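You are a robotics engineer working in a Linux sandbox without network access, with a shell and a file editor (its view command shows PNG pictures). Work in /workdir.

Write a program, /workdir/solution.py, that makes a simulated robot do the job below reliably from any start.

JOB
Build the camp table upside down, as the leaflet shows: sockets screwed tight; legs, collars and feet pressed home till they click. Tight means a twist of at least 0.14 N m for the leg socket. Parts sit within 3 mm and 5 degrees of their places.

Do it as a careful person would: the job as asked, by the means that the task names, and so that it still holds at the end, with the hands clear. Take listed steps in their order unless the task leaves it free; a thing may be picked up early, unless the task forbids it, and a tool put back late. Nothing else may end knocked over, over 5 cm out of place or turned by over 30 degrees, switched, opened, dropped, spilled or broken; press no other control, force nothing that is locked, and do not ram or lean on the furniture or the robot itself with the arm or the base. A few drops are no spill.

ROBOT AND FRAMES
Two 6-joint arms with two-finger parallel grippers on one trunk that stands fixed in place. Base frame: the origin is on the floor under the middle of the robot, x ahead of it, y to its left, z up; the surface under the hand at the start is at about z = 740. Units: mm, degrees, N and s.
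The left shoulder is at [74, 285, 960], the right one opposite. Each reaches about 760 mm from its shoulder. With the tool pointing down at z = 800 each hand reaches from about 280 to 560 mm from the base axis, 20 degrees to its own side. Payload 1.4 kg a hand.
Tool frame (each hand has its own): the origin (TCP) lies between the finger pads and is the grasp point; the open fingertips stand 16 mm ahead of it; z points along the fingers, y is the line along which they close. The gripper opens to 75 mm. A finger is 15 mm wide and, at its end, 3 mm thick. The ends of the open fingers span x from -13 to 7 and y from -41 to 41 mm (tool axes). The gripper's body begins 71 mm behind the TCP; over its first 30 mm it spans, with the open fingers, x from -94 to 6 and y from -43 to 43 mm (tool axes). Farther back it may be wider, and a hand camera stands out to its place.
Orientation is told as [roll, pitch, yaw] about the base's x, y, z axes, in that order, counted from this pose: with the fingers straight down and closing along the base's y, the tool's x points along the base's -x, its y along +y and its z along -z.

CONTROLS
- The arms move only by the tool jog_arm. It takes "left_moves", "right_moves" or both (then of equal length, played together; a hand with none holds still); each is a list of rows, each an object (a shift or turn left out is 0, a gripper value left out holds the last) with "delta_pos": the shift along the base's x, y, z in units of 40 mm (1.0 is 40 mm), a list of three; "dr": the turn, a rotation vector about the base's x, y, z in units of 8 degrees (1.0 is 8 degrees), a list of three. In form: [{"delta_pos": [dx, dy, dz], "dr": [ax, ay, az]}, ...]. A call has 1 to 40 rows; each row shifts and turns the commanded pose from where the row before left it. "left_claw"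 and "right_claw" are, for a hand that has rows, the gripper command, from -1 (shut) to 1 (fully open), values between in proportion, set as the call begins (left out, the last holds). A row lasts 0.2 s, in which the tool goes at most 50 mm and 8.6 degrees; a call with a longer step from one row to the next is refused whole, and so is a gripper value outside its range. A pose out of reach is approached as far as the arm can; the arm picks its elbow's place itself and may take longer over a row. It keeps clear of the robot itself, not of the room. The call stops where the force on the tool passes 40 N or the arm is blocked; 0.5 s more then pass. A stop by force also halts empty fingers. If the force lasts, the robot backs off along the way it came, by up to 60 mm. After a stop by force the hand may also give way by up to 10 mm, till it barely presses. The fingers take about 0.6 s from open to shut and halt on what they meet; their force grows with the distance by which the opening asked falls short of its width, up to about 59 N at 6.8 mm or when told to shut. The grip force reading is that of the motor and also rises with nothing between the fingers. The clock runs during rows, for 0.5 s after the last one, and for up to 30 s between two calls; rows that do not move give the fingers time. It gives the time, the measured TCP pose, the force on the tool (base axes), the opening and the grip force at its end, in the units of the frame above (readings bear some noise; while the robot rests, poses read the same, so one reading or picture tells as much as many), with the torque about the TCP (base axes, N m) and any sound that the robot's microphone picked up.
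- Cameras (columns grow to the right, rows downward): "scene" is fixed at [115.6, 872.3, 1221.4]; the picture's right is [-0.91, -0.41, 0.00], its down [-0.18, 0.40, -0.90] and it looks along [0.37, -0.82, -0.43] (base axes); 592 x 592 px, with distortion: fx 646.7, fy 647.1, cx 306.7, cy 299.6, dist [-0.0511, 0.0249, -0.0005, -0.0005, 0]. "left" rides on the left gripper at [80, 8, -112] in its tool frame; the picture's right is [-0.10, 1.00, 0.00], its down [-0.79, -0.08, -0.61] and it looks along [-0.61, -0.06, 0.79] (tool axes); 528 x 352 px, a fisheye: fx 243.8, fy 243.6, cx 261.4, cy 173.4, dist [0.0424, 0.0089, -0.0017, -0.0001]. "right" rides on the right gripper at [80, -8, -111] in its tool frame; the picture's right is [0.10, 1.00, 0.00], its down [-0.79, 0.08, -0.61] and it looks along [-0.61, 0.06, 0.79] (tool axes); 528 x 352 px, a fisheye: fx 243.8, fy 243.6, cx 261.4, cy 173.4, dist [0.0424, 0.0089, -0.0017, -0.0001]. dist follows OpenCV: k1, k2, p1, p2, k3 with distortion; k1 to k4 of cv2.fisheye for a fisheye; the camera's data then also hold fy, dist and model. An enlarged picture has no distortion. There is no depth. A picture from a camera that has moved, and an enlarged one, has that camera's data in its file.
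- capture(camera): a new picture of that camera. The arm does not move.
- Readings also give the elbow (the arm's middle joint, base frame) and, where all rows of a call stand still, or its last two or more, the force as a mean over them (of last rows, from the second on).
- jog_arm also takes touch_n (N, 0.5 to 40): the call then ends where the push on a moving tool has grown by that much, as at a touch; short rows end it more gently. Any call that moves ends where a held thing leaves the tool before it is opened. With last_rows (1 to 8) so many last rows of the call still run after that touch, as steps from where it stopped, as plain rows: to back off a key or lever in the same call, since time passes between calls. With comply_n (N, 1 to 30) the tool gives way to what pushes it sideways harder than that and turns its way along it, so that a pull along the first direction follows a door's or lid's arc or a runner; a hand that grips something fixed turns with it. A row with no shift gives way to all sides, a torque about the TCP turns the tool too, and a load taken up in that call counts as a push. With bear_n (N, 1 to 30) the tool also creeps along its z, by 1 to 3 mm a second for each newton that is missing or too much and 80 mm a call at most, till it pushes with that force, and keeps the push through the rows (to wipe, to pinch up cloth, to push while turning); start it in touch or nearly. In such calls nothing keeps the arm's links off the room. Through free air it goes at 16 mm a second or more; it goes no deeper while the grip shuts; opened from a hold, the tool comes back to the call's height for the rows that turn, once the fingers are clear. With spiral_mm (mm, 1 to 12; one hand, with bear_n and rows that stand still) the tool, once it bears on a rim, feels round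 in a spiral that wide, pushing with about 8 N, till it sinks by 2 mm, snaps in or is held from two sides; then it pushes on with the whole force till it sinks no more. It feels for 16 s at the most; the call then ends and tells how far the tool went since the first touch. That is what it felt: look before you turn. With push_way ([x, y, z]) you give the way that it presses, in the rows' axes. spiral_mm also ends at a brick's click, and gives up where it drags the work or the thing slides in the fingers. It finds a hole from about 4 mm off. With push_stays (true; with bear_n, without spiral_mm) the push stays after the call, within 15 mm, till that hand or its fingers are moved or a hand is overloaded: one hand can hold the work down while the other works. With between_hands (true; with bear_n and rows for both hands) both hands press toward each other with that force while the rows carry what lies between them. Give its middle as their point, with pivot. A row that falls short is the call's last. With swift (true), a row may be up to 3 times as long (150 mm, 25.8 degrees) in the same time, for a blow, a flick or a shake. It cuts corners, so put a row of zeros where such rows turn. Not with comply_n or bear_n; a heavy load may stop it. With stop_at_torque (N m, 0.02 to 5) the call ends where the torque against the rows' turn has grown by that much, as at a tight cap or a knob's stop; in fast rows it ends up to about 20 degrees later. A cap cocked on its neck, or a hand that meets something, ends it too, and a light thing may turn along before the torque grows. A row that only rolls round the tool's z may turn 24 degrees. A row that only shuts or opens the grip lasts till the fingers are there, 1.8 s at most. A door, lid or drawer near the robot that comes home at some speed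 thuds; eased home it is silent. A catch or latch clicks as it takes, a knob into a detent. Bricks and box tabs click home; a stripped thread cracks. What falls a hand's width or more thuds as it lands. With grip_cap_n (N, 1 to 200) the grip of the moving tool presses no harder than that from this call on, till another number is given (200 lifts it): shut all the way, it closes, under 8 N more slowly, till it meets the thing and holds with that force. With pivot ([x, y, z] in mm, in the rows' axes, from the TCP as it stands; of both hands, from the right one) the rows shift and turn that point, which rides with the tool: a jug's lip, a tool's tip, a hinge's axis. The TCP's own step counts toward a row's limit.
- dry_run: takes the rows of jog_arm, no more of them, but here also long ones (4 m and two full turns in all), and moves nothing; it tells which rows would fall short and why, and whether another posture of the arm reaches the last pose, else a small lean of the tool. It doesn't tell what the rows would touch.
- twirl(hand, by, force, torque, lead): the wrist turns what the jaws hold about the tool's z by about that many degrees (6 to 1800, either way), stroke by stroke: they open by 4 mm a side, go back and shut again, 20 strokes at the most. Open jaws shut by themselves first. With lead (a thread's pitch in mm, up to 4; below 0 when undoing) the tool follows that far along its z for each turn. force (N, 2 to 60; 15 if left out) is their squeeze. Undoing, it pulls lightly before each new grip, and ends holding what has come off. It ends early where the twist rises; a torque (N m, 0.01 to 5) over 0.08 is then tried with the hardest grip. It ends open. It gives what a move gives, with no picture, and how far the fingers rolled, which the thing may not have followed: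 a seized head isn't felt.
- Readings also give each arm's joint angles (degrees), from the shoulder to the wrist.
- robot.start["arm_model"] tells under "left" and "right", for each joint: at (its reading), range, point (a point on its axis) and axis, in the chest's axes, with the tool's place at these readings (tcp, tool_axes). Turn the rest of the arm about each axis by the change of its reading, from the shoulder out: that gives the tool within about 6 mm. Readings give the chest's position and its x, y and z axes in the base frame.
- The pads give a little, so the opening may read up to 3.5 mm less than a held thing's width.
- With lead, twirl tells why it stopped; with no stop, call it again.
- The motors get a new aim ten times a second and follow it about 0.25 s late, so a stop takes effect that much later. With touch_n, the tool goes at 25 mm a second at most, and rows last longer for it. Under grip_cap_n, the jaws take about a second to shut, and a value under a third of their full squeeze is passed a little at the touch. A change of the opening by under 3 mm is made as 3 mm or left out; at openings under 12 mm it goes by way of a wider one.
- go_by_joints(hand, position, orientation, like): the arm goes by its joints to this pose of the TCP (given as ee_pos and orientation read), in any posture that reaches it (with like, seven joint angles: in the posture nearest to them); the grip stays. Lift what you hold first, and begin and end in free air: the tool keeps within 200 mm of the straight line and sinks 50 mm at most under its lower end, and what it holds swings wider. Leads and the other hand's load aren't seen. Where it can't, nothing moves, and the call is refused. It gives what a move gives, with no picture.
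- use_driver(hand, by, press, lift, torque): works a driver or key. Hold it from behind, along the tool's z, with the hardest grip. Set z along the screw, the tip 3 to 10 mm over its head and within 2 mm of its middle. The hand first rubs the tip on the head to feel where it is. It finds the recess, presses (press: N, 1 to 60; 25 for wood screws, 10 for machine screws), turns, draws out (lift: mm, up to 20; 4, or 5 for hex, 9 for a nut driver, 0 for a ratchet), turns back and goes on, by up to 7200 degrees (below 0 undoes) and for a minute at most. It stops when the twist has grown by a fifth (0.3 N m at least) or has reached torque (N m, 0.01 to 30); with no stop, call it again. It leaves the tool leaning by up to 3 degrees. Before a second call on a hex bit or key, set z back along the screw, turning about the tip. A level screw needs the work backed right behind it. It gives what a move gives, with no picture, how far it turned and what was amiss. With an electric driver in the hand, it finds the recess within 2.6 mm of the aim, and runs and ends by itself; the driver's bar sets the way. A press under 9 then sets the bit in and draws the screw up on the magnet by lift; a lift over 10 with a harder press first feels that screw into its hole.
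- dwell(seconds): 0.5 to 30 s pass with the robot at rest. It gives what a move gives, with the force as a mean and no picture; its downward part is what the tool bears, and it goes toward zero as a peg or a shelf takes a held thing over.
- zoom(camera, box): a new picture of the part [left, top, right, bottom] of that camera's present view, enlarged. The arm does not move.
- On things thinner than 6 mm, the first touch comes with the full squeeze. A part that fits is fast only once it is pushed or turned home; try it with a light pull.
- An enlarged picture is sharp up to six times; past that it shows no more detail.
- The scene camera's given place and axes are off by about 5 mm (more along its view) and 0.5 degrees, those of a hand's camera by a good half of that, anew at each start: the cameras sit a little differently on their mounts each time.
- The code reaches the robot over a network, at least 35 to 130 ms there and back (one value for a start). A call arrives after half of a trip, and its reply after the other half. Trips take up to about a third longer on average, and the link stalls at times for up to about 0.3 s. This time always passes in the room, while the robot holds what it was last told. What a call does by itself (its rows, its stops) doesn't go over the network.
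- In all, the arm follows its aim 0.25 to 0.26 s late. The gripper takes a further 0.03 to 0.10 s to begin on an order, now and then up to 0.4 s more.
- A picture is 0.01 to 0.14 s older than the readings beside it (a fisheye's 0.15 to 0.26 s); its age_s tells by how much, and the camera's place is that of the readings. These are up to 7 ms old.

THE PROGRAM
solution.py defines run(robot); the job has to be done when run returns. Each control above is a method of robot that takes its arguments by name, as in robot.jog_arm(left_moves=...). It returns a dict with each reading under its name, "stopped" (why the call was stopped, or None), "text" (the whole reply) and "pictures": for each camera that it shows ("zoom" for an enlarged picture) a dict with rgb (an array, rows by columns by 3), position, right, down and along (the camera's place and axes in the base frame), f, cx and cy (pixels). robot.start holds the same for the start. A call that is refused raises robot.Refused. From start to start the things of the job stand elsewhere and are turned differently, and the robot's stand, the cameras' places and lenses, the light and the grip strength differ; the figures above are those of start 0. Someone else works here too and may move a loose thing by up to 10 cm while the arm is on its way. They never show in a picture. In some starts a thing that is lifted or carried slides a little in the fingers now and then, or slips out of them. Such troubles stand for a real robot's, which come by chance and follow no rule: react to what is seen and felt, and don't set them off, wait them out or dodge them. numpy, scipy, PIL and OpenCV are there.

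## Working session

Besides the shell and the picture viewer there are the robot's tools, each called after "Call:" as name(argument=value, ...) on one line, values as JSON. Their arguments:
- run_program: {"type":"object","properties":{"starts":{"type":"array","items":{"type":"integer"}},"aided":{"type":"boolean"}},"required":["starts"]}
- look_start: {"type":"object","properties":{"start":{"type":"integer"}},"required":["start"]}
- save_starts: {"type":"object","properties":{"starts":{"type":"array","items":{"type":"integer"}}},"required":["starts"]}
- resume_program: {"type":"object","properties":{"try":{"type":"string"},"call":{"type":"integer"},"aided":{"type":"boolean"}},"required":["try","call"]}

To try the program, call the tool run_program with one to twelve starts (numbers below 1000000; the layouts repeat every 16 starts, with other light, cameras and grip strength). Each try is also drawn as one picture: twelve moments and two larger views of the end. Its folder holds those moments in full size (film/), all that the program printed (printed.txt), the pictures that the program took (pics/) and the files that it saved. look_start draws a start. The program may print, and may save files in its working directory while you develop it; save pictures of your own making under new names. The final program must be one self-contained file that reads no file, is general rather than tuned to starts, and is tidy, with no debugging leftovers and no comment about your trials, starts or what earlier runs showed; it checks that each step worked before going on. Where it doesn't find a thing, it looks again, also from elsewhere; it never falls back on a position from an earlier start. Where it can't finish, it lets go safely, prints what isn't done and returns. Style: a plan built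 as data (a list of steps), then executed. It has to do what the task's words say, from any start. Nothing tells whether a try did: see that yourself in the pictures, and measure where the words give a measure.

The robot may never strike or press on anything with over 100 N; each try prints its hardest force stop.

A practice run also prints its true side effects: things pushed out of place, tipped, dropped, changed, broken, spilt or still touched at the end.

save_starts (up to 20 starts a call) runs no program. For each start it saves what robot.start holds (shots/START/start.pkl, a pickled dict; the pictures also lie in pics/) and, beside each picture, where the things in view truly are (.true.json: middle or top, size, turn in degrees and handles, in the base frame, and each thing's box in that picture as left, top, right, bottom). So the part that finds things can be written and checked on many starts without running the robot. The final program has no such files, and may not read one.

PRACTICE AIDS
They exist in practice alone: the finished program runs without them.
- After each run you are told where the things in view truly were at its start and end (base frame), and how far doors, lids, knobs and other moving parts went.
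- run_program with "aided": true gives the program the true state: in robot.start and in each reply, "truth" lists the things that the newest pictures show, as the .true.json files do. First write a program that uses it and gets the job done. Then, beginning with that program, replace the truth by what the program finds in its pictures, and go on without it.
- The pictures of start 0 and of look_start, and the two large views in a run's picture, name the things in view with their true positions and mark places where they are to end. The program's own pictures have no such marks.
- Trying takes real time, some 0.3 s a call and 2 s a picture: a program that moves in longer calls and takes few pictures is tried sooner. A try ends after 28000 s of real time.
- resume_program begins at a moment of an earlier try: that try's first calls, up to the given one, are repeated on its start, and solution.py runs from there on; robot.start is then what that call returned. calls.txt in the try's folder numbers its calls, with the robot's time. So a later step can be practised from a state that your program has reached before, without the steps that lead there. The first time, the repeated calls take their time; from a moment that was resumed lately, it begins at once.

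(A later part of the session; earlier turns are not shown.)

Call:
run_program(starts=[56,57,58,59,60,61,62,63,64,65,66,67])

```text
start 56: the program ran to its end; ended at 2347 s after 1466 calls; force stops 0; side effects: none; picture: runs/031_start56/film.png
truly, at the start (base frame, mm): long brace middle [485.0, 435.0, 763.0], turned 0.0 degrees; short brace middle [485.0, 319.0, 763.0], turned 0.0 degrees; long brace middle [485.0, 377.0, 763.0], turned 0.0 degrees; short brace middle [485.0, 261.0, 763.0], turned 0.0 degrees; leg socket middle [286.0, -136.0, 753.0], turned -149.0 degrees; table leg middle [600.0, -162.0, 831.0], turned -90.0 degrees; lock collar middle [449.0, -148.0, 757.0], turned 145.0 degrees; rubber foot middle [515.0, -162.0, 762.0], turned -90.0 degrees; leg socket middle [394.0, -226.0, 765.0], turned -158.0 degrees; table leg middle [600.0, -219.0, 831.0], turned -90.0 degrees; lock collar middle [450.0, -392.0, 746.0], turned 10.0 degrees; rubber foot middle [661.0, -243.0, 751.0], turned -117.0 degrees; leg socket middle [512.0, -427.0, 754.0], turned -163.0 degrees; table leg middle [600.0, -276.0, 831.0], turned -90.0 degrees; lock collar middle [508.0, -294.0, 757.0], turned 55.0 degrees; rubber foot middle [552.0, -276.0, 762.0], turned 32.0 degrees
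truly, at the end (base frame, mm): long brace middle [385.0, 71.0, 865.0], turned -101.0 degrees; short brace middle [494.0, 181.0, 875.0], turned -11.0 degrees; long brace middle [552.0, 36.0, 865.0], turned -101.0 degrees; short brace middle [443.0, -74.0, 875.0], turned -11.0 degrees; leg socket middle [577.0, 164.0, 777.0], turned 43.0 degrees; table leg middle [577.0, 164.0, 855.0], turned -12.0 degrees; lock collar middle [526.0, -91.0, 887.0], turned 154.0 degrees; rubber foot middle [577.0, 164.0, 931.0], turned -72.0 degrees; leg socket middle [526.0, -91.0, 777.0], turned 113.0 degrees; table leg middle [526.0, -91.0, 855.0], turned -72.0 degrees; lock collar middle [359.0, -57.0, 887.0], turned 51.0 degrees; rubber foot middle [411.0, 198.0, 931.0], turned -105.0 degrees; leg socket middle [359.0, -57.0, 777.0], turned 133.0 degrees; table leg middle [411.0, 198.0, 855.0], turned -32.0 degrees; lock collar middle [577.0, 164.0, 887.0], turned 107.0 degrees; rubber foot middle [526.0, -91.0, 931.0], turned 49.0 degrees

start 57: the program ran to its end; ended at 2283 s after 1344 calls; force stops 0; side effects: none; picture: runs/031_start57/film.png
truly, at the start (base frame, mm): long brace middle [385.0, 485.0, 763.0], turned 0.0 degrees; short brace middle [385.0, 369.0, 763.0], turned 0.0 degrees; long brace middle [385.0, 427.0, 763.0], turned 0.0 degrees; short brace middle [385.0, 311.0, 763.0], turned 0.0 degrees; leg socket middle [201.0, -325.0, 754.0], turned -130.0 degrees; table leg middle [500.0, -112.0, 831.0], turned -90.0 degrees; lock collar middle [317.0, -98.0, 757.0], turned -118.0 degrees; rubber foot middle [380.0, -88.0, 762.0], turned -29.0 degrees; leg socket middle [351.0, -356.0, 754.0], turned 123.0 degrees; table leg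 middle [500.0, -169.0, 831.0], turned -90.0 degrees; lock collar middle [461.0, -291.0, 757.0], turned -146.0 degrees; leg socket middle [236.0, -94.0, 765.0], turned 44.0 degrees; table leg middle [500.0, -226.0, 831.0], turned -90.0 degrees; lock collar middle [340.0, -226.0, 757.0], turned -90.0 degrees; rubber foot middle [453.0, -241.0, 762.0], turned 176.0 degrees; leg socket middle [382.0, -164.0, 765.0], turned 144.0 degrees
truly, at the end (base frame, mm): long brace middle [322.0, 123.0, 865.0], turned -96.0 degrees; short brace middle [421.0, 242.0, 875.0], turned -6.0 degrees; long brace middle [491.0, 104.0, 865.0], turned -96.0 degrees; short brace middle [392.0, -16.0, 875.0], turned -6.0 degrees; leg socket middle [307.0, -7.0, 777.0], turned -62.0 degrees; table leg middle [505.0, 232.0, 855.0], turned -117.0 degrees; lock collar middle [505.0, 232.0, 887.0], turned -78.0 degrees; rubber foot middle [336.0, 251.0, 931.0], turned -124.0 degrees; leg socket middle [336.0, 251.0, 777.0], turned -129.0 degrees; table leg middle [476.0, -26.0, 855.0], turned -76.0 degrees; lock collar middle [307.0, -7.0, 887.0], turned -112.0 degrees; rubber foot middle [476.0, -26.0, 931.0], turned -25.0 degrees; leg socket middle [505.0, 232.0, 777.0], turned -126.0 degrees; table leg middle [336.0, 251.0, 855.0], turned -120.0 degrees; lock collar middle [476.0, -26.0, 887.0], turned -94.0 degrees; rubber foot middle [505.0, 232.0, 931.0], turned 165.0 degrees

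start 58: the program ran to its end; ended at 2091 s after 1325 calls; force stops 0; side effects: none; picture: runs/031_start58/film.png
truly, at the start (base frame, mm): long brace middle [485.0, 435.0, 763.0], turned 0.0 degrees; short brace middle [485.0, 319.0, 763.0], turned 0.0 degrees; long brace middle [485.0, 377.0, 763.0], turned 0.0 degrees; short brace middle [485.0, 261.0, 763.0], turned 0.0 degrees; leg socket middle [346.0, -293.0, 765.0], turned 178.0 degrees; table leg middle [600.0, -162.0, 831.0], turned -90.0 degrees; lock collar middle [426.0, -139.0, 757.0], turned -164.0 degrees; rubber foot middle [542.0, -144.0, 762.0], turned -115.0 degrees; leg socket middle [347.0, -347.0, 765.0], turned -178.0 degrees; table leg middle [600.0, -219.0, 831.0], turned -90.0 degrees; lock collar middle [571.0, -417.0, 746.0], turned -12.0 degrees; rubber foot middle [420.0, -233.0, 762.0], turned -5.0 degrees; leg socket middle [431.0, -419.0, 754.0], turned 156.0 degrees; table leg middle [600.0, -276.0, 831.0], turned -90.0 degrees; lock collar middle [440.0, -276.0, 757.0], turned -90.0 degrees; rubber foot middle [515.0, -276.0, 762.0], turned -90.0 degrees
truly, at the end (base frame, mm): long brace middle [380.0, 73.0, 865.0], turned 75.0 degrees; short brace middle [495.0, 177.0, 875.0], turned -15.0 degrees; long brace middle [544.0, 30.0, 865.0], turned -105.0 degrees; short brace middle [428.0, -74.0, 875.0], turned -15.0 degrees; leg socket middle [578.0, 155.0, 777.0], turned 106.0 degrees; table leg middle [578.0, 155.0, 855.0], turned -4.0 degrees; lock collar middle [578.0, 155.0, 887.0], turned -108.0 degrees; rubber foot middle [578.0, 155.0, 931.0], turned -72.0 degrees; leg socket middle [510.0, -96.0, 777.0], turned 174.0 degrees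; table leg middle [510.0, -96.0, 855.0], turned -75.0 degrees; lock collar middle [346.0, -52.0, 887.0], turned 41.0 degrees; rubber foot middle [510.0, -96.0, 931.0], turned 9.0 degrees; leg socket middle [346.0, -52.0, 777.0], turned -112.0 degrees; table leg middle [413.0, 199.0, 855.0], turned -46.0 degrees; lock collar middle [510.0, -96.0, 887.0], turned -67.0 degrees; rubber foot middle [413.0, 199.0, 931.0], turned -36.0 degrees

start 59: the program ran to its end; ended at 2470 s after 1493 calls; force stops 0; side effects: none; picture: runs/031_start59/film.png
truly, at the start (base frame, mm): long brace middle [435.0, 385.0, 763.0], turned 0.0 degrees; short brace middle [435.0, 269.0, 763.0], turned 0.0 degrees; long brace middle [435.0, 327.0, 763.0], turned 0.0 degrees; short brace middle [435.0, 211.0, 763.0], turned 0.0 degrees; leg socket middle [237.0, -100.0, 760.0], turned 167.0 degrees; table leg middle [550.0, -212.0, 831.0], turned -90.0 degrees; lock collar middle [371.0, -220.0, 757.0], turned -92.0 degrees; rubber foot middle [481.0, -204.0, 762.0], turned -90.0 degrees; leg socket middle [615.0, -301.0, 754.0], turned -50.0 degrees; table leg middle [550.0, -269.0, 831.0], turned -90.0 degrees; lock collar middle [588.0, -489.0, 746.0], turned 20.0 degrees; rubber foot middle [608.0, -398.0, 751.0], turned -3.0 degrees; leg socket middle [298.0, -294.0, 765.0], turned -44.0 degrees; table leg middle [550.0, -326.0, 831.0], turned -90.0 degrees; lock collar middle [390.0, -326.0, 757.0], turned -90.0 degrees; rubber foot middle [465.0, -326.0, 762.0], turned -90.0 degrees
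truly, at the end (base frame, mm): long brace middle [318.0, 19.0, 865.0], turned -101.0 degrees; short brace middle [425.0, 130.0, 875.0], turned -11.0 degrees; long brace middle [485.0, -12.0, 865.0], turned -101.0 degrees; short brace middle [377.0, -125.0, 875.0], turned -11.0 degrees; leg socket middle [508.0, 115.0, 777.0], turned -143.0 degrees; table leg middle [508.0, 115.0, 855.0], turned -52.0 degrees; lock collar middle [508.0, 115.0, 887.0], turned -45.0 degrees; rubber foot middle [560.0, 87.0, 762.0], turned 93.0 degrees; leg socket middle [341.0, 146.0, 777.0], turned -175.0 degrees; table leg middle [461.0, -141.0, 855.0], turned -65.0 degrees; lock collar middle [294.0, -109.0, 887.0], turned 92.0 degrees; rubber foot middle [461.0, -141.0, 931.0], turned 30.0 degrees; leg socket middle [294.0, -109.0, 777.0], turned 100.0 degrees; table leg middle [294.0, -109.0, 855.0], turned -55.0 degrees; lock collar middle [461.0, -141.0, 887.0], turned -59.0 degrees; rubber foot middle [341.0, 146.0, 931.0], turned -22.0 degrees

start 60: the simulator could not run this start; take another

start 61: the program did not end by itself; ended at 114 s after 66 calls; force stops 0; side effects: none; picture: runs/031_start61/film.png
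truly, at the start (base frame, mm): long brace middle [385.0, 385.0, 763.0], turned 0.0 degrees; short brace middle [385.0, 269.0, 763.0], turned 0.0 degrees; long brace middle [385.0, 327.0, 763.0], turned 0.0 degrees; short brace middle [385.0, 211.0, 763.0], turned 0.0 degrees; leg socket middle [462.0, -431.0, 761.0], turned -86.0 degrees; table leg middle [500.0, -212.0, 831.0], turned -90.0 degrees; lock collar middle [328.0, -209.0, 757.0], turned 15.0 degrees; rubber foot middle [460.0, -196.0, 762.0], turned 59.0 degrees; leg socket middle [238.0, -444.0, 754.0], turned -111.0 degrees; table leg middle [500.0, -269.0, 831.0], turned -90.0 degrees; lock collar middle [615.0, -370.0, 746.0], turned -60.0 degrees; rubber foot middle [269.0, -375.0, 762.0], turned -147.0 degrees; leg socket middle [339.0, -437.0, 759.0], turned -45.0 degrees; table leg middle [500.0, -326.0, 831.0], turned -90.0 degrees; lock collar middle [340.0, -326.0, 757.0], turned -90.0 degrees; rubber foot middle [381.0, -336.0, 762.0], turned 31.0 degrees
truly, at the end (base frame, mm): long brace middle [385.0, 385.0, 763.0], turned 0.0 degrees; short brace middle [385.0, 269.0, 763.0], turned 0.0 degrees; long brace middle [385.0, 327.0, 763.0], turned 0.0 degrees; short brace middle [385.0, 211.0, 763.0], turned 0.0 degrees; leg socket middle [462.0, -431.0, 761.0], turned -86.0 degrees; table leg middle [500.0, -212.0, 831.0], turned -90.0 degrees; lock collar middle [328.0, -209.0, 757.0], turned 15.0 degrees; rubber foot middle [460.0, -196.0, 762.0], turned 59.0 degrees; leg socket middle [238.0, -444.0, 754.0], turned -111.0 degrees; table leg middle [500.0, -269.0, 831.0], turned -90.0 degrees; lock collar middle [615.0, -370.0, 746.0], turned -60.0 degrees; rubber foot middle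 [269.0, -375.0, 762.0], turned -147.0 degrees; leg socket middle [339.0, -437.0, 759.0], turned -45.0 degrees; table leg middle [500.0, -326.0, 831.0], turned -90.0 degrees; lock collar middle [340.0, -326.0, 757.0], turned -90.0 degrees; rubber foot middle [381.0, -336.0, 762.0], turned 31.0 degrees

start 62: the program ran to its end; ended at 2531 s after 1286 calls; force stops 0; side effects: none; picture: runs/031_start62/film.png
truly, at the start (base frame, mm): long brace middle [385.0, 435.0, 763.0], turned 0.0 degrees; short brace middle [385.0, 319.0, 763.0], turned 0.0 degrees; long brace middle [385.0, 377.0, 763.0], turned 0.0 degrees; short brace middle [385.0, 261.0, 763.0], turned 0.0 degrees; leg socket middle [203.0, -374.0, 754.0], turned 159.0 degrees; table leg middle [500.0, -162.0, 831.0], turned -90.0 degrees; lock collar middle [318.0, -152.0, 757.0], turned 95.0 degrees; rubber foot middle [373.0, -148.0, 762.0], turned 90.0 degrees; leg socket middle [305.0, -396.0, 754.0], turned -99.0 degrees; table leg middle [500.0, -219.0, 831.0], turned -90.0 degrees; lock collar middle [218.0, 9.0, 751.0], turned -59.0 degrees; rubber foot middle [349.0, -211.0, 762.0], turned -178.0 degrees; leg socket middle [447.0, -181.0, 765.0], turned 46.0 degrees; table leg middle [500.0, -276.0, 831.0], turned -90.0 degrees; lock collar middle [454.0, -283.0, 757.0], turned 49.0 degrees; rubber foot middle [444.0, -330.0, 762.0], turned 98.0 degrees
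truly, at the end (base frame, mm): long brace middle [320.0, 67.0, 865.0], turned -94.0 degrees; short brace middle [414.0, 190.0, 875.0], turned -4.0 degrees; long brace middle [489.0, 55.0, 865.0], turned -94.0 degrees; short brace middle [395.0, -69.0, 875.0], turned -4.0 degrees; leg socket middle [310.0, -62.0, 777.0], turned -153.0 degrees; table leg middle [499.0, 184.0, 855.0], turned -95.0 degrees; lock collar middle [499.0, 184.0, 887.0], turned 132.0 degrees; rubber foot middle [499.0, 184.0, 931.0], turned 90.0 degrees; leg socket middle [330.0, 197.0, 777.0], turned -55.0 degrees; table leg middle [479.0, -75.0, 855.0], turned -76.0 degrees; lock collar middle [479.0, -75.0, 887.0], turned 126.0 degrees; rubber foot middle [479.0, -75.0, 931.0], turned -165.0 degrees; leg socket middle [499.0, 184.0, 777.0], turned -124.0 degrees; table leg middle [330.0, 197.0, 855.0], turned -34.0 degrees; lock collar middle [310.0, -62.0, 887.0], turned 84.0 degrees; rubber foot middle [310.0, -62.0, 931.0], turned 153.0 degrees

start 63: the program ran to its end; ended at 2255 s after 1342 calls; force stops 0; side effects: none; picture: runs/031_start63/film.png
truly, at the start (base frame, mm): long brace middle [435.0, 435.0, 763.0], turned 0.0 degrees; short brace middle [435.0, 319.0, 763.0], turned 0.0 degrees; long brace middle [435.0, 377.0, 763.0], turned 0.0 degrees; short brace middle [435.0, 261.0, 763.0], turned 0.0 degrees; leg socket middle [512.0, -441.0, 754.0], turned -89.0 degrees; table leg middle [550.0, -162.0, 831.0], turned -90.0 degrees; lock collar middle [390.0, -162.0, 757.0], turned -90.0 degrees; rubber foot middle [483.0, -154.0, 762.0], turned -60.0 degrees; leg socket middle [302.0, -171.0, 765.0], turned 109.0 degrees; table leg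 middle [550.0, -219.0, 831.0], turned -90.0 degrees; lock collar middle [278.0, -401.0, 746.0], turned 144.0 degrees; rubber foot middle [379.0, -341.0, 762.0], turned 78.0 degrees; leg socket middle [294.0, -239.0, 765.0], turned -29.0 degrees; table leg middle [550.0, -276.0, 831.0], turned -90.0 degrees; lock collar middle [484.0, -288.0, 757.0], turned 38.0 degrees; rubber foot middle [434.0, -266.0, 762.0], turned -131.0 degrees
truly, at the end (base frame, mm): long brace middle [342.0, 89.0, 865.0], turned -111.0 degrees; short brace middle [467.0, 179.0, 875.0], turned -21.0 degrees; long brace middle [500.0, 27.0, 865.0], turned -111.0 degrees; short brace middle [374.0, -64.0, 875.0], turned -21.0 degrees; leg socket middle [547.0, 148.0, 777.0], turned -117.0 degrees; table leg middle [547.0, 148.0, 855.0], turned -12.0 degrees; lock collar middle [547.0, 148.0, 887.0], turned -63.0 degrees; rubber foot middle [547.0, 148.0, 931.0], turned 1.0 degrees; leg socket middle [453.0, -94.0, 777.0], turned -172.0 degrees; table leg middle [453.0, -94.0, 855.0], turned -75.0 degrees; lock collar middle [294.0, -33.0, 887.0], turned -139.0 degrees; rubber foot middle [294.0, -33.0, 931.0], turned 137.0 degrees; leg socket middle [294.0, -33.0, 777.0], turned -101.0 degrees; table leg middle [388.0, 209.0, 855.0], turned -19.0 degrees; lock collar middle [453.0, -94.0, 887.0], turned 53.0 degrees; rubber foot middle [388.0, 209.0, 931.0], turned -99.0 degrees

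start 64: the program ran to its end; ended at 2604 s after 1306 calls; force stops 0; side effects: none; picture: runs/031_start64/film.png
truly, at the start (base frame, mm): long brace middle [435.0, 435.0, 763.0], turned 0.0 degrees; short brace middle [435.0, 319.0, 763.0], turned 0.0 degrees; long brace middle [435.0, 377.0, 763.0], turned 0.0 degrees; short brace middle [435.0, 261.0, 763.0], turned 0.0 degrees; leg socket middle [369.0, -227.0, 765.0], turned 128.0 degrees; table leg middle [550.0, -162.0, 831.0], turned -90.0 degrees; lock collar middle [374.0, -164.0, 757.0], turned 56.0 degrees; rubber foot middle [465.0, -162.0, 762.0], turned -90.0 degrees; leg socket middle [516.0, -404.0, 754.0], turned 124.0 degrees; table leg middle [550.0, -219.0, 831.0], turned -90.0 degrees; lock collar middle [440.0, -224.0, 757.0], turned 167.0 degrees; rubber foot middle [570.0, -423.0, 751.0], turned -133.0 degrees; leg socket middle [628.0, -298.0, 754.0], turned -20.0 degrees; table leg middle [550.0, -276.0, 831.0], turned -90.0 degrees; lock collar middle [443.0, -318.0, 757.0], turned 43.0 degrees; rubber foot middle [512.0, -288.0, 762.0], turned -141.0 degrees
truly, at the end (base frame, mm): long brace middle [342.0, 84.0, 865.0], turned 74.0 degrees; short brace middle [459.0, 187.0, 875.0], turned -16.0 degrees; long brace middle [506.0, 38.0, 865.0], turned -106.0 degrees; short brace middle [388.0, -64.0, 875.0], turned -16.0 degrees; leg socket middle [470.0, -87.0, 777.0], turned 174.0 degrees; table leg middle [541.0, 163.0, 855.0], turned -13.0 degrees; lock collar middle [541.0, 163.0, 887.0], turned 91.0 degrees; rubber foot middle [541.0, 163.0, 931.0], turned -88.0 degrees; leg socket middle [377.0, 209.0, 777.0], turned 139.0 degrees; table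 leg middle [470.0, -87.0, 855.0], turned -70.0 degrees; lock collar middle [470.0, -87.0, 887.0], turned -178.0 degrees; rubber foot middle [307.0, -41.0, 931.0], turned -79.0 degrees; leg socket middle [541.0, 163.0, 777.0], turned -22.0 degrees; table leg middle [377.0, 209.0, 855.0], turned -24.0 degrees; lock collar middle [377.0, 209.0, 887.0], turned 78.0 degrees; rubber foot middle [470.0, -87.0, 931.0], turned -112.0 degrees

start 65: the simulator could not run this start; take another

start 66: the program ran to its end; ended at 2080 s after 1307 calls; force stops 0; side effects: none; picture: runs/031_start66/film.png
truly, at the start (base frame, mm): long brace middle [535.0, 385.0, 763.0], turned 0.0 degrees; short brace middle [535.0, 269.0, 763.0], turned 0.0 degrees; long brace middle [535.0, 327.0, 763.0], turned 0.0 degrees; short brace middle [535.0, 211.0, 763.0], turned 0.0 degrees; leg socket middle [364.0, -110.0, 760.0], turned -161.0 degrees; table leg middle [650.0, -212.0, 831.0], turned -90.0 degrees; lock collar middle [461.0, -212.0, 757.0], turned -91.0 degrees; rubber foot middle [553.0, -193.0, 762.0], turned 21.0 degrees; leg socket middle [390.0, -278.0, 765.0], turned -87.0 degrees; table leg middle [650.0, -269.0, 831.0], turned -90.0 degrees; lock collar middle [557.0, -239.0, 757.0], turned 25.0 degrees; rubber foot middle [744.0, -292.0, 751.0], turned 104.0 degrees; leg socket middle [419.0, -440.0, 754.0], turned -66.0 degrees; table leg middle [650.0, -326.0, 831.0], turned -90.0 degrees; lock collar middle [603.0, -373.0, 757.0], turned -164.0 degrees; rubber foot middle [530.0, -316.0, 762.0], turned 169.0 degrees
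truly, at the end (base frame, mm): long brace middle [394.0, 32.0, 865.0], turned -102.0 degrees; short brace middle [504.0, 142.0, 875.0], turned -12.0 degrees; long brace middle [560.0, -3.0, 865.0], turned -102.0 degrees; short brace middle [450.0, -112.0, 875.0], turned -12.0 degrees; leg socket middle [533.0, -130.0, 777.0], turned -168.0 degrees; table leg middle [587.0, 124.0, 855.0], turned -51.0 degrees; lock collar middle [587.0, 124.0, 887.0], turned -122.0 degrees; rubber foot middle [533.0, -130.0, 931.0], turned 33.0 degrees; leg socket middle [367.0, -95.0, 777.0], turned 174.0 degrees; table leg middle [533.0, -130.0, 855.0], turned -61.0 degrees; lock collar middle [533.0, -130.0, 887.0], turned 35.0 degrees; rubber foot middle [420.0, 159.0, 931.0], turned 153.0 degrees; leg socket middle [420.0, 159.0, 777.0], turned -99.0 degrees; table leg middle [420.0, 159.0, 855.0], turned -21.0 degrees; lock collar middle [367.0, -95.0, 887.0], turned -119.0 degrees; rubber foot middle [587.0, 124.0, 931.0], turned -151.0 degrees

start 67: the program ran to its end; ended at 1917 s after 1170 calls; force stops 0; side effects: none; picture: runs/031_start67/film.png
truly, at the start (base frame, mm): long brace middle [485.0, 385.0, 763.0], turned 0.0 degrees; short brace middle [485.0, 269.0, 763.0], turned 0.0 degrees; long brace middle [485.0, 327.0, 763.0], turned 0.0 degrees; short brace middle [485.0, 211.0, 763.0], turned 0.0 degrees; leg socket middle [351.0, -336.0, 765.0], turned -103.0 degrees; table leg middle [600.0, -212.0, 831.0], turned -90.0 degrees; lock collar middle [440.0, -212.0, 757.0], turned -90.0 degrees; rubber foot middle [515.0, -212.0, 762.0], turned -90.0 degrees; leg socket middle [554.0, -454.0, 754.0], turned -88.0 degrees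; table leg middle [600.0, -269.0, 831.0], turned -90.0 degrees; lock collar middle [299.0, -128.0, 746.0], turned 40.0 degrees; rubber foot middle [391.0, -387.0, 762.0], turned 21.0 degrees; leg socket middle [299.0, -444.0, 754.0], turned -172.0 degrees; table leg middle [600.0, -326.0, 831.0], turned -90.0 degrees; lock collar middle [440.0, -326.0, 757.0], turned -90.0 degrees; rubber foot middle [543.0, -338.0, 762.0], turned -97.0 degrees
truly, at the end (base frame, mm): long brace middle [365.0, 18.0, 865.0], turned -100.0 degrees; short brace middle [473.0, 131.0, 875.0], turned -10.0 degrees; long brace middle [532.0, -12.0, 865.0], turned -100.0 degrees; short brace middle [426.0, -126.0, 875.0], turned -10.0 degrees; leg socket middle [342.0, -110.0, 777.0], turned 139.0 degrees; table leg middle [556.0, 115.0, 855.0], turned -50.0 degrees; lock collar middle [556.0, 115.0, 887.0], turned -46.0 degrees; rubber foot middle [515.0, -212.0, 762.0], turned -90.0 degrees; leg socket middle [556.0, 115.0, 777.0], turned 130.0 degrees; table leg middle [509.0, -141.0, 855.0], turned -70.0 degrees; lock collar middle [299.0, -128.0, 746.0], turned 40.0 degrees; rubber foot middle [391.0, -387.0, 762.0], turned 21.0 degrees; leg socket middle [389.0, 146.0, 777.0], turned -118.0 degrees; table leg middle [389.0, 146.0, 855.0], turned -30.0 degrees; lock collar middle [509.0, -141.0, 887.0], turned -70.0 degrees; rubber foot middle [543.0, -338.0, 762.0], turned -98.0 degrees
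```

```bash
cd /workdir; grep -E "FAILED|CRASH|CAPPED|END|Not done|built" runs/031_start*/out.txt | sed 's/runs.031_start//; s/.out.txt//; s/  */ /g' | cut -c1-200; tail -5 runs/031_start61/out.txt | cut -c1-250; cat runs/031_start61/printed.txt | tail; ls runs/031_start60 runs/031_start65; dmesg 2>/dev/null | tail -5
```

```text
56:[1159 1926] FAILED _perform2 foot/3 something is in the right hand's way
56:[1169 1936] FAILED g right something is in the right hand's way
56:[1282 2064] FAILED _perform2 foot/2 the foot didn't go on
56:[1303 2104] FAILED _perform2 foot/3 the left arm was stopped: stopped in row 8 (left hand): the held thing left the tool; the commanded pose is now the measured one
56:[1327 2136] FAILED _perform2 foot/2 a foot isn't where it should be
56:[1389 2233] FAILED _perform2 foot/2 the right arm was stopped: stopped in row 7 (right hand): the held thing left the tool; the commanded pose is now the measured one
56:[1401 2247] FAILED g right a foot isn't where it should be
56:The table is built.
56:[1466 2347] END pics 367 cpu 357
57:[586 1173] FAILED _perform2 socket/3 the left fingers didn't close on the part as they should
57:[1210 2082] FAILED _perform2 foot/0 a foot isn't where it should be
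57:The table is built.
57:[1344 2283] END pics 337 cpu 332
58:The table is built.
58:[1325 2091] END pics 304 cpu 272
59:[844 1536] FAILED _perform2 long brace/0 the long brace is stuck on the legs
59:[889 1606] FAILED _perform2 long brace/2 the long brace is stuck on the legs
59:[901 1630] FAILED _perform2 long brace/2 a pose is out of the right arm's reach
59:[1227 2095] FAILED _perform2 foot/1 the foot didn't click
59:[1341 2241] FAILED _perform2 foot/0 the foot didn't go on
59:[1435 2371] FAILED _perform2 foot/1 a foot isn't where it should be
59:[1490 2462] FAILED _perform2 foot/1 no foot can be reached
59:[1492 2462] FAILED _perform2 foot/1 no foot can be reached
59:Not done: foot at corner 1
59:[1493 2470] END pics 368 cpu 389
62:[69 156] FAILED g [<collar board None>] the collar needs another grip where it lies now
62:[1004 2062] FAILED _perform2 collar/0 the collar didn't click
62:The table is built.
62:[1286 2531] END pics 305 cpu 302
63:[77 185] FAILED _perform2 socket/1 the socket can't be put there as it is held
63:[491 954] FAILED _perform2 socket/1 the socket can't be put there as it is held
63:[1214 2060] FAILED _perform2 foot/0 a foot isn't where it should be
63:The table is built.
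63:[1342 2255] END pics 315 cpu 295
64:[104 294] FAILED _perform2 socket/1 the socket can't be put there as it is held
64:The table is built.
64:[1306 2604] END pics 314 cpu 299
66:[85 144] FAILED _perform2 socket/1 the socket can't be put there as it is held
66:[1198 1934] FAILED _perform2 foot/3 a pose is out of the right arm's reach
66:The table is built.
66:[1307 2080] END pics 294 cpu 261
67:[75 154] FAILED _perform2 socket/1 something is in the right hand's way
67:[1159 1838] FAILED _perform2 collar/2 no collar can be reached
67:[1161 1838] FAILED _perform2 collar/2 no collar can be reached
67:[1163 1838] FAILED _perform2 collar/2 no collar can be reached
67:[1169 1880] FAILED _perform2 collar/2 no collar can be reached
67:Not done: collar at corner 2, foot at corner 1, foot at corner 0, foot at corner 3, foot at corner 2
67:[1170 1917] END pics 288 cpu 375
       [   0.] [[[ 264.9 -376.8  763.3] [socket foot]]]
[62 109]     identify [ 264.9 -376.8  763.3] ['socket', 'foot'] -> foot [ 265.  -376.3  762.5] tilt 0 q0.66
[63 109]     identify [ 452.8 -445.1  755.1] ['socket', 'foot'] -> socket [ 457.5 -432.8  761.1] tilt 125 q0.80
[64 109]     identify [ 372.4 -342.8  755.1] ['socket', 'foot'] -> foot [ 375.6 -340.2  762.1] tilt 85 q0.76
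[65 109]     identify [ 373.6 -385.5  755.1] ['socket', 'foot'] -> foot [ 377.9 -380.6  762.7] tilt 1 q0.89
runs/031_start60:
dbg
dump
jog.txt
out.txt
pics
printed.txt
solution.py

runs/031_start65:
cp00.pkl
dbg
dump
jog.txt
out.txt
pics
printed.txt
solution.py
```

```bash
cd /workdir && cat src/g_plan.py
```

```text
# ---------------------------------------------------------------- grips, routes and paths

LIFT, HOVER = 34.0, 14.0
REGRIP = 1.2
JOINT_LEVERS = np.array([9, 8, 6, 4, 3.5, 2.5])
CHANCE = np.random.default_rng(0)


@dataclass
class Grasp:
    """The tool's pose in a part's frame, the width held, the opening to come with, and how poor a hold it is."""
    frame: np.ndarray
    width: float
    opening: float
    cost: float


def in_view(points, width):
    """Whether the hand's camera has a free sight of these tool-frame points."""
    local = carry(inverse(EYE), points)
    framed = np.abs(np.arctan2(local[:, :2], local[:, 2:])) < np.radians([50, 37])
    free = angle((points - EYE[:3, 3]) * [1, 0, 1], UP) < (50 if width > 11 else 27)
    return framed.all(-1) & free


def rod_grasps(shape):
    """Pinches of a brace's rod, deep ones for a cradle and shallow ones for a level surface."""
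    low, high, width = shape.bands[0]
    found = []
    for turn, roll, tilt, floor in itertools.product((0, 180), range(-45, 46, 15), range(-45, 46, 15), (-4.5, 1.7)):
        opening = width + (14 if abs(roll) < 20 and floor < 0 else 7)
        tool = shift(z=5) @ spin(EX, roll) @ pointing(turn, tilt, (0, 0, 0))
        lowest = carry(tool, block((-5.6, -opening / 2 - 2.7, 0), (7, opening / 2 + 2.7, 0)))[:, 2].min()
        reach = min(7.0, (lowest - floor) / -tool[2, 2])
        grip = reach + 6 * math.tan(math.radians(abs(tilt)))
        cost = abs(roll) / 60 + abs(tilt) / 150 + 2 / max(grip, 0.1) + 1.0 * (floor > 0)
        found += [Grasp(shift(along) @ tool @ shift(z=reach - 16), width, opening, cost + abs(along) / 120)
                  for along in np.linspace(low + 16, high - 16, 5) if grip > 3]
    return found


@functools.cache
def grasps(kind):
    """A spread of pinches in which the fingers have a line of contact and touch nothing else."""
    shape = SHAPES[kind]
    if shape.rod:
        return rod_grasps(shape)
    body, sections, found = Obstacles([], shape.cylinders), np.array(FINGER)[::-1], []
    for (low, high, width), tilt in itertools.product(shape.bands, range(-140, 141, 10)):
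        line = balls(np.outer(np.arange(low + 0.25, high, 0.5), UP), 0)
        cover = hand_balls(round(width + 1.5))
        fingers, rest = cover[cover[:, 3] <= 2] * [1, 1, 1, 0], cover[cover[:, 3] > 2]
        short = high - low < 25
        heights = spaced(low - 2, high + 2, 1) if short else spaced(low + 9, high - 9, 25)
        tools = np.array([pointing(0, tilt, (0, 0, height)) @ shift(z=-depth) for height in heights for depth in (2, 6, 9.5)])
        x, _, z = np.moveaxis(carry_balls(inverse(tools), line)[..., :3], -1, 0)
        inside = np.minimum(np.minimum(16 - z, 7 - x), 0.8 * (x - np.interp(z, sections[:, 0], sections[:, 1])))
        contact = np.minimum(np.sum(np.clip((inside - 1) / 3, 0, 1) * (z > -25), -1) / 2, 14)
        placed = carry_balls(tools, fingers)
        fine = (contact > 3.4) & (body.gap(placed) > 0) & (body.gap(carry_balls(tools, rest)) > 3)
        if abs(tilt) < 70:
            fine &= placed[..., 2].min(-1) > 2.4
        tips = (tools @ shift(z=16))[:, :3, 3]
        merit = np.where(fine, contact + 0.02 * (tips[:, 2] - 5 * np.abs(tips[:, 0])), -np.inf)
        for _ in range(4):
            k = merit.argmax()
            if np.isfinite(merit[k]):
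                unseen = not in_view(carry(inverse(tools[k]), [[0, 0, shape.middle[2] * short]]), width)[0]
                found.append(Grasp(tools[k], width, width + 14, 4 / contact[k] + 1.5 * unseen))
                merit[norm(tips - tips[k]) < (2.9 if short else 12)] = -np.inf
    if kind == "socket":
        found += [Grasp(shift(*shape.middle) @ spin(EX, side) @ pointing(0, 0, (0, 0, 13)), 40, 54, 0.9) for side in (-90, 90)]
    return found


@functools.cache
def rough_grasps(kind):
    """Narrow, shallow and slanted pinches for getting a part out of a tight place, and the holds that they straighten into."""
    shape, picks, holds = SHAPES[kind], [], []
    shallow = [Grasp(pointing(0, tilt, (0, 0, (low + high) / 2)) @ shift(x=aside, z=-12.7), width, width + 14, 0.85)
               for low, high, width in shape.bands for tilt in range(-140, 141, 10) for aside in (0.5, 3.5) if shape.height < 25]
    for grasp, slant in itertools.product(grasps(kind) + shallow, (0,) if shape.long else range(-24, 25, 8)):
        frame = shift(*shape.middle) @ spin(EX, slant) @ shift(*-shape.middle) @ grasp.frame
        across = carry(inverse(frame), shape.vertices)[:, 1]
        opening = round((np.ptp(across) if slant else grasp.width) + 7)
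        frame = frame @ shift(y=(across.min() + across.max()) / 2 * bool(slant))
        picks.append(Grasp(frame, grasp.width, opening, grasp.cost + abs(slant) / 20))
        holds.append(replace(grasp, opening=opening))
    return picks, holds


def strain(joints, least=3.0):
    room = joint_room(joints)
    awkward = np.abs(joints[..., 4:] - [90, 0]).sum(-1) / 300 + np.maximum(0, 65 - joints[..., 2]) / 60
    return np.where(room > least, np.maximum(0, 1 - room / 18), np.inf) + awkward


def pressing_cost(hand, joints, force):
    """How badly postures suit for pressing: the joints give way, and the pose aimed at has to be within reach."""
    pressed, give = joints + wind_up(hand, joints, -force * UP), lag(hand, joints, force) / MOST_LAG
    free = Obstacles([TRUNK], ARM_BASES).gap(bulk_balls(hand, pressed, forward(hand, pressed))) > 0
    return np.where(free & (joint_room(pressed) > 0), give + 2 * np.maximum(0, give - 1), 3)


class Stance:
    """A pose of a part, maybe on supports that it is slid onto, and what coming and going there costs each hand.

    The costs, by grasp and symmetry, begin as hopeful guesses and are checked on demand.
    """

    def __init__(self, world, part, frame, rise=LIFT, supports=(), force=0.0, extra=0.0, spare=0.0, choices=None,
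                 postures=PARKED):
        rise = world.mouth(supports[0])[2] - frame[2, 3] + HOVER if supports else rise
        self.world, self.part, self.frame, self.rise, self.supports = world, part, frame, rise, supports
        self.force, self.extra, self.spare, self.postures = force, extra, spare, postures
        self.base = world.ground(frame)
        self.local, self.grasps = inverse(world.base(self.base)) @ frame, choices or grasps(part.kind)
        self.tools = frame @ SHAPES[part.kind].symmetries @ np.array([grasp.frame for grasp in self.grasps])[:, None]
        self.openings = np.array([grasp.opening for grasp in self.grasps])
        heights = self.tools[..., 2, :] @ np.array([(7, 0, 16, 1), (-5.6, 0, 16, 1), (-94, 0, -63, 1), (87, 0, -120, 1)]).T
        sideways = np.abs(self.tools[..., 2, 1])
        tips = heights[..., :2].min(-1) - sideways * (self.openings[:, None] / 2 + 2.7)
        body = np.minimum(heights[..., 2] - 43 * sideways, heights[..., 3] - 19) + BOARD_THICK
        above = np.minimum(tips, body) > world.level(carry(frame, SHAPES[part.kind].middle), -20) + 1.5
        self.costs, self.checked, self.obstacles = {}, {}, {}
        for hand in HANDS:
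            self.costs[hand], self.checked[hand] = np.full(above.shape, np.inf), np.zeros(above.shape, bool)
            guess = world.belief.guess_joints(hand, np.array([self.tools[above], moved(self.tools[above], rise * UP)]))
            self.costs[hand][above] = strain(guess, -3).max(0) + extra

    def check(self, hand, indices, count=3):
        """Checks the most hopeful symmetries of these grasps for reach and clearance, also on the way up and back."""
        costs, world = self.costs[hand], self.world
        best = np.argsort(costs[indices], axis=1)[:, :count]
        rows, columns = np.repeat(indices, best.shape[1]), best.ravel()
        fresh = np.isfinite(costs[rows, columns]) & ~self.checked[hand][rows, columns]
        rows, columns = rows[fresh], columns[fresh]
        if not len(rows):
            return
        if hand not in self.obstacles:
            self.obstacles[hand] = world.obstacles(hand, [self.part], postures=self.postures)
        tools = self.tools[rows, columns]
        ways = [moved(tools, share * self.rise * UP) for share in (0, 0.5, 1)] + [tools @ shift(z=-share * BACK_OFF) for share in (0.5, 1)]
        joints = world.belief.joints_for(hand, np.array(ways), 2)
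        found, least = strain(joints, 3 + self.spare).max(0) + self.extra, np.full(len(rows), np.inf)
        if self.force:
            found += pressing_cost(hand, joints[0], self.force)
        for posture, opening in itertools.product(joints, set(self.openings[rows])):
            alive = np.isfinite(found) & (least > 1.5) & (self.openings[rows] == opening)
            if alive.any():
                gaps = world.gaps(self.obstacles[hand], hand, posture[alive], opening, spare=self.spare)
                least[alive] = np.minimum(least[alive], gaps)
        found += 0.5 * np.maximum(0, 1 - least / 10) + 1.0 * np.maximum(0, 1 - least / 4)
        found += 2.5 * np.maximum(0, 1 - self.things.gap(bulk_balls(hand, joints[0], tools)) / 14)
        costs[rows, columns] = np.where(least > 1.5, found, np.inf)
        self.checked[hand][rows, columns] = True

    def things(self):
        return self.world.obstacles(skip=[self.part], surfaces=False)

    def hopes(self):
        """Costs by hand, grasp and symmetry; unchecked ones count as a little worse than guessed."""
        return np.array([self.costs[hand] + 0.3 * ~self.checked[hand] for hand in HANDS])

    def best(self, hand):
        """The cheapest cost and tool pose for one hand."""
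        while True:
            hopes = self.hopes()[HANDS.index(hand)]
            g, k = np.unravel_index(hopes.argmin(), hopes.shape)
            if np.isinf(hopes[g, k]) or self.checked[hand][g, k]:
                return hopes[g, k], self.tools[g, k]
            self.check(hand, np.argsort(hopes.min(1))[:8])


@dataclass
class Move:
    """One grip; pick is the tool's pose in the part's frame."""
    hand: str
    grasp: Grasp
    pick: np.ndarray
    target: Stance


def cheapest_moves(start, stops, goals, limit=np.inf):
    """The cheapest chain of grips from a stance to a goal, by way of any stops, and its cost."""
    if not goals:
        return [], np.inf
    nodes = [start, *stops, *goals]
    own = np.array([grasp.cost for grasp in start.grasps]) + REGRIP
    own = own + start.world.whim * (CHANCE.random((2, len(own))) + CHANCE.random((2, 1)))
    hopes = np.array([node.hopes().min(-1) for node in nodes], np.float32)
    lengths = np.array([(hope + own + hopes).min((1, 2)) for hope in hopes])
    while True:
        graph = np.where(np.isfinite(lengths), lengths, 0)
        graph[-len(goals):] = 0
        costs, before = dijkstra(graph, indices=0, return_predecessors=True)
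        path = [len(nodes) - len(goals) + costs[-len(goals):].argmin()]
        if not costs[path[0]] < limit:
            return [], np.inf
        while path[0]:
            path.insert(0, before[path[0]])
        moves = []
        for i, j in zip(path, path[1:]):
            both = hopes[i] + own + hopes[j]
            h, g = np.unravel_index(both.argmin(), both.shape)
            hand, picks = HANDS[h], {k: nodes[k].hopes()[h, g].argmin() for k in (i, j)}
            if all(nodes[k].checked[hand][g, picks[k]] for k in (i, j)):
                moves.append(Move(hand, nodes[j].grasps[g], inverse(nodes[i].frame) @ nodes[i].tools[g, picks[i]], nodes[j]))
                continue
            for k in (i, j):
                nodes[k].check(hand, np.argsort(both[h])[:min(8, np.isfinite(both[h]).sum())])
                hopes[k] = nodes[k].hopes().min(-1)
                lengths[k] = lengths[:, k] = (hopes[k] + own + hopes).min((1, 2))
            break
        else:
            return moves, costs[path[-1]]


def free_spots(world, part, anchors, heading=0):
    """Level places with room around them for a part, one near each anchor and well apart."""
    shape, board = SHAPES[part.kind], world.belief.board
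    length = 2 * shape.rod or shape.height * (part.kind == "leg")
    reach = 20 if length else shape.height / 2 + 12
    offsets = spaced(-length / 2, length / 2, 25)[:, None] * (rotation(heading * UP) @ EX)
    spots = carry(board, [(x, y, 0) for x in range(-130, 131, 13) for y in range(-520, 400, 13)])
    ends = spots[:, None] + offsets[[0, len(offsets) // 2, -1]]
    spots[:, 2] = world.level(ends, reach + 4).max(1)
    spots = spots[spots[:, 2] == world.level(ends, -reach - 4).min(1)]
    obstacles = world.obstacles(skip=[part], surfaces=False)
    room = obstacles.gap(balls(spots[:, None] + offsets + 12 * UP, reach).reshape(len(spots), -1, 4))
    wide = obstacles.gap(balls(spots + 90 * UP, 60)[:, None])
    costs, chosen = np.where(room > 4, -room / 25 - wide / 50, np.inf), []
    for anchor in anchors:
        if np.isfinite(costs).any():
            chosen.append(spots[np.argmin(costs + norm((spots - anchor)[:, :2]) / 150)])
            costs[norm(spots - chosen[-1]) < 45] = np.inf
    return chosen


def stages(world, part, goal, choices=None):
    """Stances in which a part can be set down to be gripped anew."""
    shape, board, top = SHAPES[part.kind], world.belief.board, world.belief.top
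    anchors = np.array([(*xy, goal[2]) for xy in ((420, 0), (420, -220), goal[:2], (400, 120), (450, 300))])
    if shape.rod:
        frames = [board @ shift(0, y, 7) for kind, y in CRADLES if kind == part.kind]
        if part.kind == "short brace" and not world.loose("long brace"):
            frames += [top @ shift(0, y, home("long brace", 0)[2, 3] + 8.5) for y in (0, -50, 50)]
        frames += [resting(part.kind, 0, heading, spot) for heading in (0, 90, 45, 135)
                   for spot in free_spots(world, part, anchors, heading)]
    elif part.kind == "leg":
        frames = [resting(part.kind, 90, heading + turn, spot) for heading in range(0, 180, 30)
                  for spot in free_spots(world, part, anchors[:2], heading) for turn in (0, 180)]
    else:
        spots = free_spots(world, part, np.vstack([anchors] * 2))
        frames = [resting(part.kind, 0, 0, spot) for spot in spots]
        frames += [resting(part.kind, shape.tilts[1], heading, spot) for spot in spots[:2] for heading in range(0, 360, 45)]
    taken = [world.frame(other) for other in world.parts if other.kind == part.kind and other.base not in HANDS]
    places = [(frame, []) for frame in frames] + [(world.frame(cup), [cup]) for cup in world.loose("cup") if part.kind == "leg"]
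    for frame, supports in places:
        if all(norm(other[:3, 3] - frame[:3, 3]) > 20 or angle(other[:3, 2], frame[:3, 2]) > 20 for other in taken):
            yield Stance(world, part, frame, supports=supports, spare=3, choices=choices)


def route(world, part, goals):
    """The moves that take a part to one of its goals; none if there is no way."""
    start = Stance(world, part, world.frame(part))
    moves, cost = cheapest_moves(start, [], goals)
    if goals and cost > 4.5:
        longer, _ = cheapest_moves(start, list(stages(world, part, goals[0].frame[:3, 3])), goals, cost - 0.5)
        moves = longer or moves
    return moves


def havens(world, part, blocked, choices=None):
    """Stances in which a part is away from a blocked one. A leg waits best in a socket; collars and feet keep off the top."""
    sockets = [other for other in world.parts if other.kind == "socket" and other.done and not world.fitted("leg", other.slot)]
    if part.kind == "leg" and sockets:
        return [Stance(world, part, world.belief.top @ home("leg", socket.slot), supports=[socket]) for socket in sockets]
    return [stance for stance in stages(world, part, world.middle(part), choices)
            if norm((stance.frame[:3, 3] - world.middle(blocked))[:2]) > (80 if part is blocked else 170)
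            and not (part.kind in TOPPINGS and world.ground(stance.frame, 65) == "top")]


def rough_move(world, part):
    """A part and a move that gets it out of a tight place, if there is one."""
    picks, holds = rough_grasps(part.kind)
    moves, _ = cheapest_moves(Stance(world, part, world.frame(part), choices=picks), [], havens(world, part, part, holds))
    return (part, moves[0]) if moves else None


def clearing_move(world, part):
    """One of the fewest loose things that keep a part from being taken, and a move that gets it out of the way."""
    near = sorted((other for kind in STOCK for other in world.loose(kind) if other is not part),
                  key=lambda other: norm((world.middle(other) - world.middle(part))[:2]))[:4]
    for group in (group for count in (1, 2, 3) for group in itertools.combinations(near, count)):
        start = Stance(world.without(group), part, world.frame(part), choices=rough_grasps(part.kind)[0])
        if any(start.best(hand)[0] < 2.5 + len(group) for hand in HANDS):
            for other in group:
                if moves := route(world, other, havens(world, other, part)):
                    return other, moves[0]
    return None


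def hemmed_in(world, plan):
    """The loose collars and feet that the top may sweep away, or that will be hard to take once the legs and braces stand."""
    later = world.without([part for part in world.parts if SHAPES[part.kind].long])
    later.parts += [Part(step.kind, "top", home(step.kind, step.slot)) for step in plan if step.kind not in TOPPINGS]
    starts = [Stance(later, part, world.frame(part)) for kind in TOPPINGS for part in world.loose(kind)]
    return [start.part for start in starts if world.ground(start.frame, 38) == "top"
            or world.ground(start.frame, 100) == "top" and min(start.best(hand)[0] for hand in HANDS) > 2]


def firmest_move(world, part):
    """The grip that suits best for pressing a part where it stands."""
    start, goal = (Stance(world, part, world.frame(part), 0, force=25) for _ in range(2))
    moves, _ = cheapest_moves(start, [], [goal])
    if not moves:
        raise Setback(f"the {part.kind} can't be gripped where it stands")
    return moves[0]


def longest_stroke(world, part, frame):
    """The hand, the grasp and the clockwise run of spins, in degrees, that turn a socket best."""
    upper = {round(angle(grasp.frame[:3, 2], -UP)): replace(grasp, width=27, opening=44) for grasp in grasps(part.kind)[::-1]
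             if grasp.frame[2, 3] > 25 and grasp.frame[0, 2] >= 0 and grasp.frame[2, 2] < -0.45}
    stance, best = Stance(world, part, frame, 5, spare=3, choices=list(upper.values()), postures=WATCHING), (0.0, None)
    for hand in HANDS:
        stance.check(hand, np.arange(len(upper)), 36)
        for (tilt, grasp), costs in zip(upper.items(), stance.costs[hand]):
            for first, count in itertools.product(range(36), range(4, 19)):
                merit = np.sum(1.3 - costs[(first - np.arange(count)) % 36]) * (1 - tilt / 120)
                if merit > best[0]:
                    best = (merit, (hand, grasp, 10.0 * (first - np.arange(count))))
    if not best[0]:
        raise Setback("there is no room to turn the socket")
    return best[1]


def joint_span(start, end):
    """About how far the hand travels between two postures, in mm."""
    return norm((end - start) * JOINT_LEVERS)


def find_path(world, hand, goal, width, load, margin):
    """Joint waypoints to a goal posture, by way of raised postures where the straight way is blocked."""
    start, obstacles = world.arms[hand].joints, world.obstacles(hand)
    ends = np.array([start, goal])
    tight = world.gaps(obstacles, hand, ends, width, load) - 1.5

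    @functools.cache
    def free(i, j):
        samples = np.linspace(nodes[i], nodes[j], 2 + int(joint_span(nodes[i], nodes[j]) / 12))
        needed = np.minimum(margin, (tight + 0.15 * joint_span(ends, samples[:, None])).min(-1))
        return all((world.gaps(obstacles, hand, samples[k::4], width, load) >= needed[k::4]).all()
                   for k in range(min(4, len(samples))))

    def way_out(joints):
        for _ in range(12):
            tries = np.clip(joints + CHANCE.normal(0, 7 / JOINT_LEVERS, (40, 6)), JOINT_LOW + 2, JOINT_HIGH - 2)
            joints = tries[np.argmax(world.gaps(obstacles, hand, tries, width, load) + 0.3 * forward(hand, tries)[:, 2, 3])]
            yield joints

    tools = world.belief.tool(hand, ends)
    lifts = [np.array([0, -a, -b, c, 0, 0]) for a, b, c in ((12, 0, 6), (25, 0, 12), (25, 20, 30), (45, -10, 20))]
    near = [[joints + lift for lift in lifts]
            + [world.belief.joints_for(hand, moved(tool, up * UP - back * unit((tool[:3, 3] - MOUNT[hand]) * [1, 1, 0])), 2)
               for up, back in ((40, 0), (90, 0), (150, 0), (40, 60), (110, 70), (200, 80))]
            + [world.belief.joints_for(hand, tool @ shift(z=-70), 2)] for joints, tool in zip(ends, tools)]
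    nodes = [start, goal] + [joints for side in near for joints in side if joint_room(joints) > 1]
    nodes += list(np.clip(CHANCE.normal(ends.mean(0) - [0, 25, 5, 0, 0, 0], [20, 15, 20, 25, 20, 30], (12, 6)),
                          JOINT_LOW + 5, JOINT_HIGH - 5))
    nodes = np.array(nodes + [joints for end in ends if margin < 15 for joints in way_out(end)])
    usable = np.r_[True, True, world.gaps(obstacles, hand, nodes[2:], width, load) > min(margin, tight.min() + 2)]
    lengths = np.where(usable & usable[:, None], joint_span(nodes, nodes[:, None]) + 40, np.inf)
    while True:
        _, before = dijkstra(np.where(np.isfinite(lengths), lengths, 0), indices=1, return_predecessors=True)
        if before[0] < 0:
            return None
        path = [0]
        while path[-1] != 1:
            path.append(before[path[-1]])
        blocked = next((edge for edge in zip(path, path[1:]) if not free(*edge)), None)
        if blocked is None:
            return nodes[path[1:]]
        lengths[blocked], lengths[blocked[::-1]] = np.inf, np.inf


def viewpoints(world, hand, targets, distance, seen_from=(), skip=(), beside=None):
    """Postures from which a hand's camera has a free view of some points, best first.

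    The view is steep, or from the side where it is to watch the arm beside it at work.
    """
    target = np.mean(targets, 0)
    turns = np.array([pointing(heading, tilt, (0, 0, 0)) for heading in range(-120, 121, 15) for tilt in range(-15, 96, 10)])
    rays = np.concatenate([turns[:, :3, :3] @ rotation(-a * EY)[:, 2] for a in (12, 27)] * 4)
    ranges = np.repeat(distance * np.array([1, 1.25, 1.5, 1.8]), len(rays) // 4)
    eyes = target - rays * ranges[:, None]
    turns = np.concatenate([turns] * 8)
    joints = world.belief.joints_for(hand, moved(turns, eyes - turns[:, :3, :3] @ EYE[:3, 3]), 2)
    costs = (strain(joints) + np.abs(angle(rays, -UP) - (60 if beside else 0)) / 40 + ranges / distance
             + np.abs(joints[:, 4:] - [90, 0]).sum(-1) / 200 + joint_span(joints, world.arms[hand].joints) / 1500)
    for eye in seen_from:
        costs += 2 * np.maximum(0, 1 - angle(rays, target - eye) / 30)
        if beside:
            costs += 1.5 * np.abs(unit(rays[:, :2]) @ unit((target - eye)[:2])) ** 2 / len(seen_from)
    order = np.argsort(costs)[:min(400, np.isfinite(costs).sum())]
    order = order[world.gaps(world.obstacles(hand, postures=None if beside else PARKED), hand, joints[order], OPEN) > 20][:80]
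    things = world.obstacles(skip=skip, surfaces=False)
    for point in targets if len(order) else ():
        sights = point + (eyes[order] - point)[:, None] * np.linspace(0.08, 1, 30)[:, None]
        hidden = things.gap(balls(sights, 12).reshape(-1, 30, 4)) < 0
        hidden |= angle(np.einsum("nji,nj->ni", turns[order, :3, :3], point - eyes[order]) * [1, 0, 1], UP) > 30
        if beside:
            cover = np.vstack([carry_balls(beside.tool, hand_balls(round(beside.width))), link_balls(beside.hand, beside.joints)])
            hidden |= (cdist(sights.reshape(-1, 3), cover[:, :3]) < cover[:, 3] + 9).reshape(len(order), -1).any(1)
        costs[order] += 1.5 * hidden
    return list(joints[order[np.argsort(costs[order])]])
```

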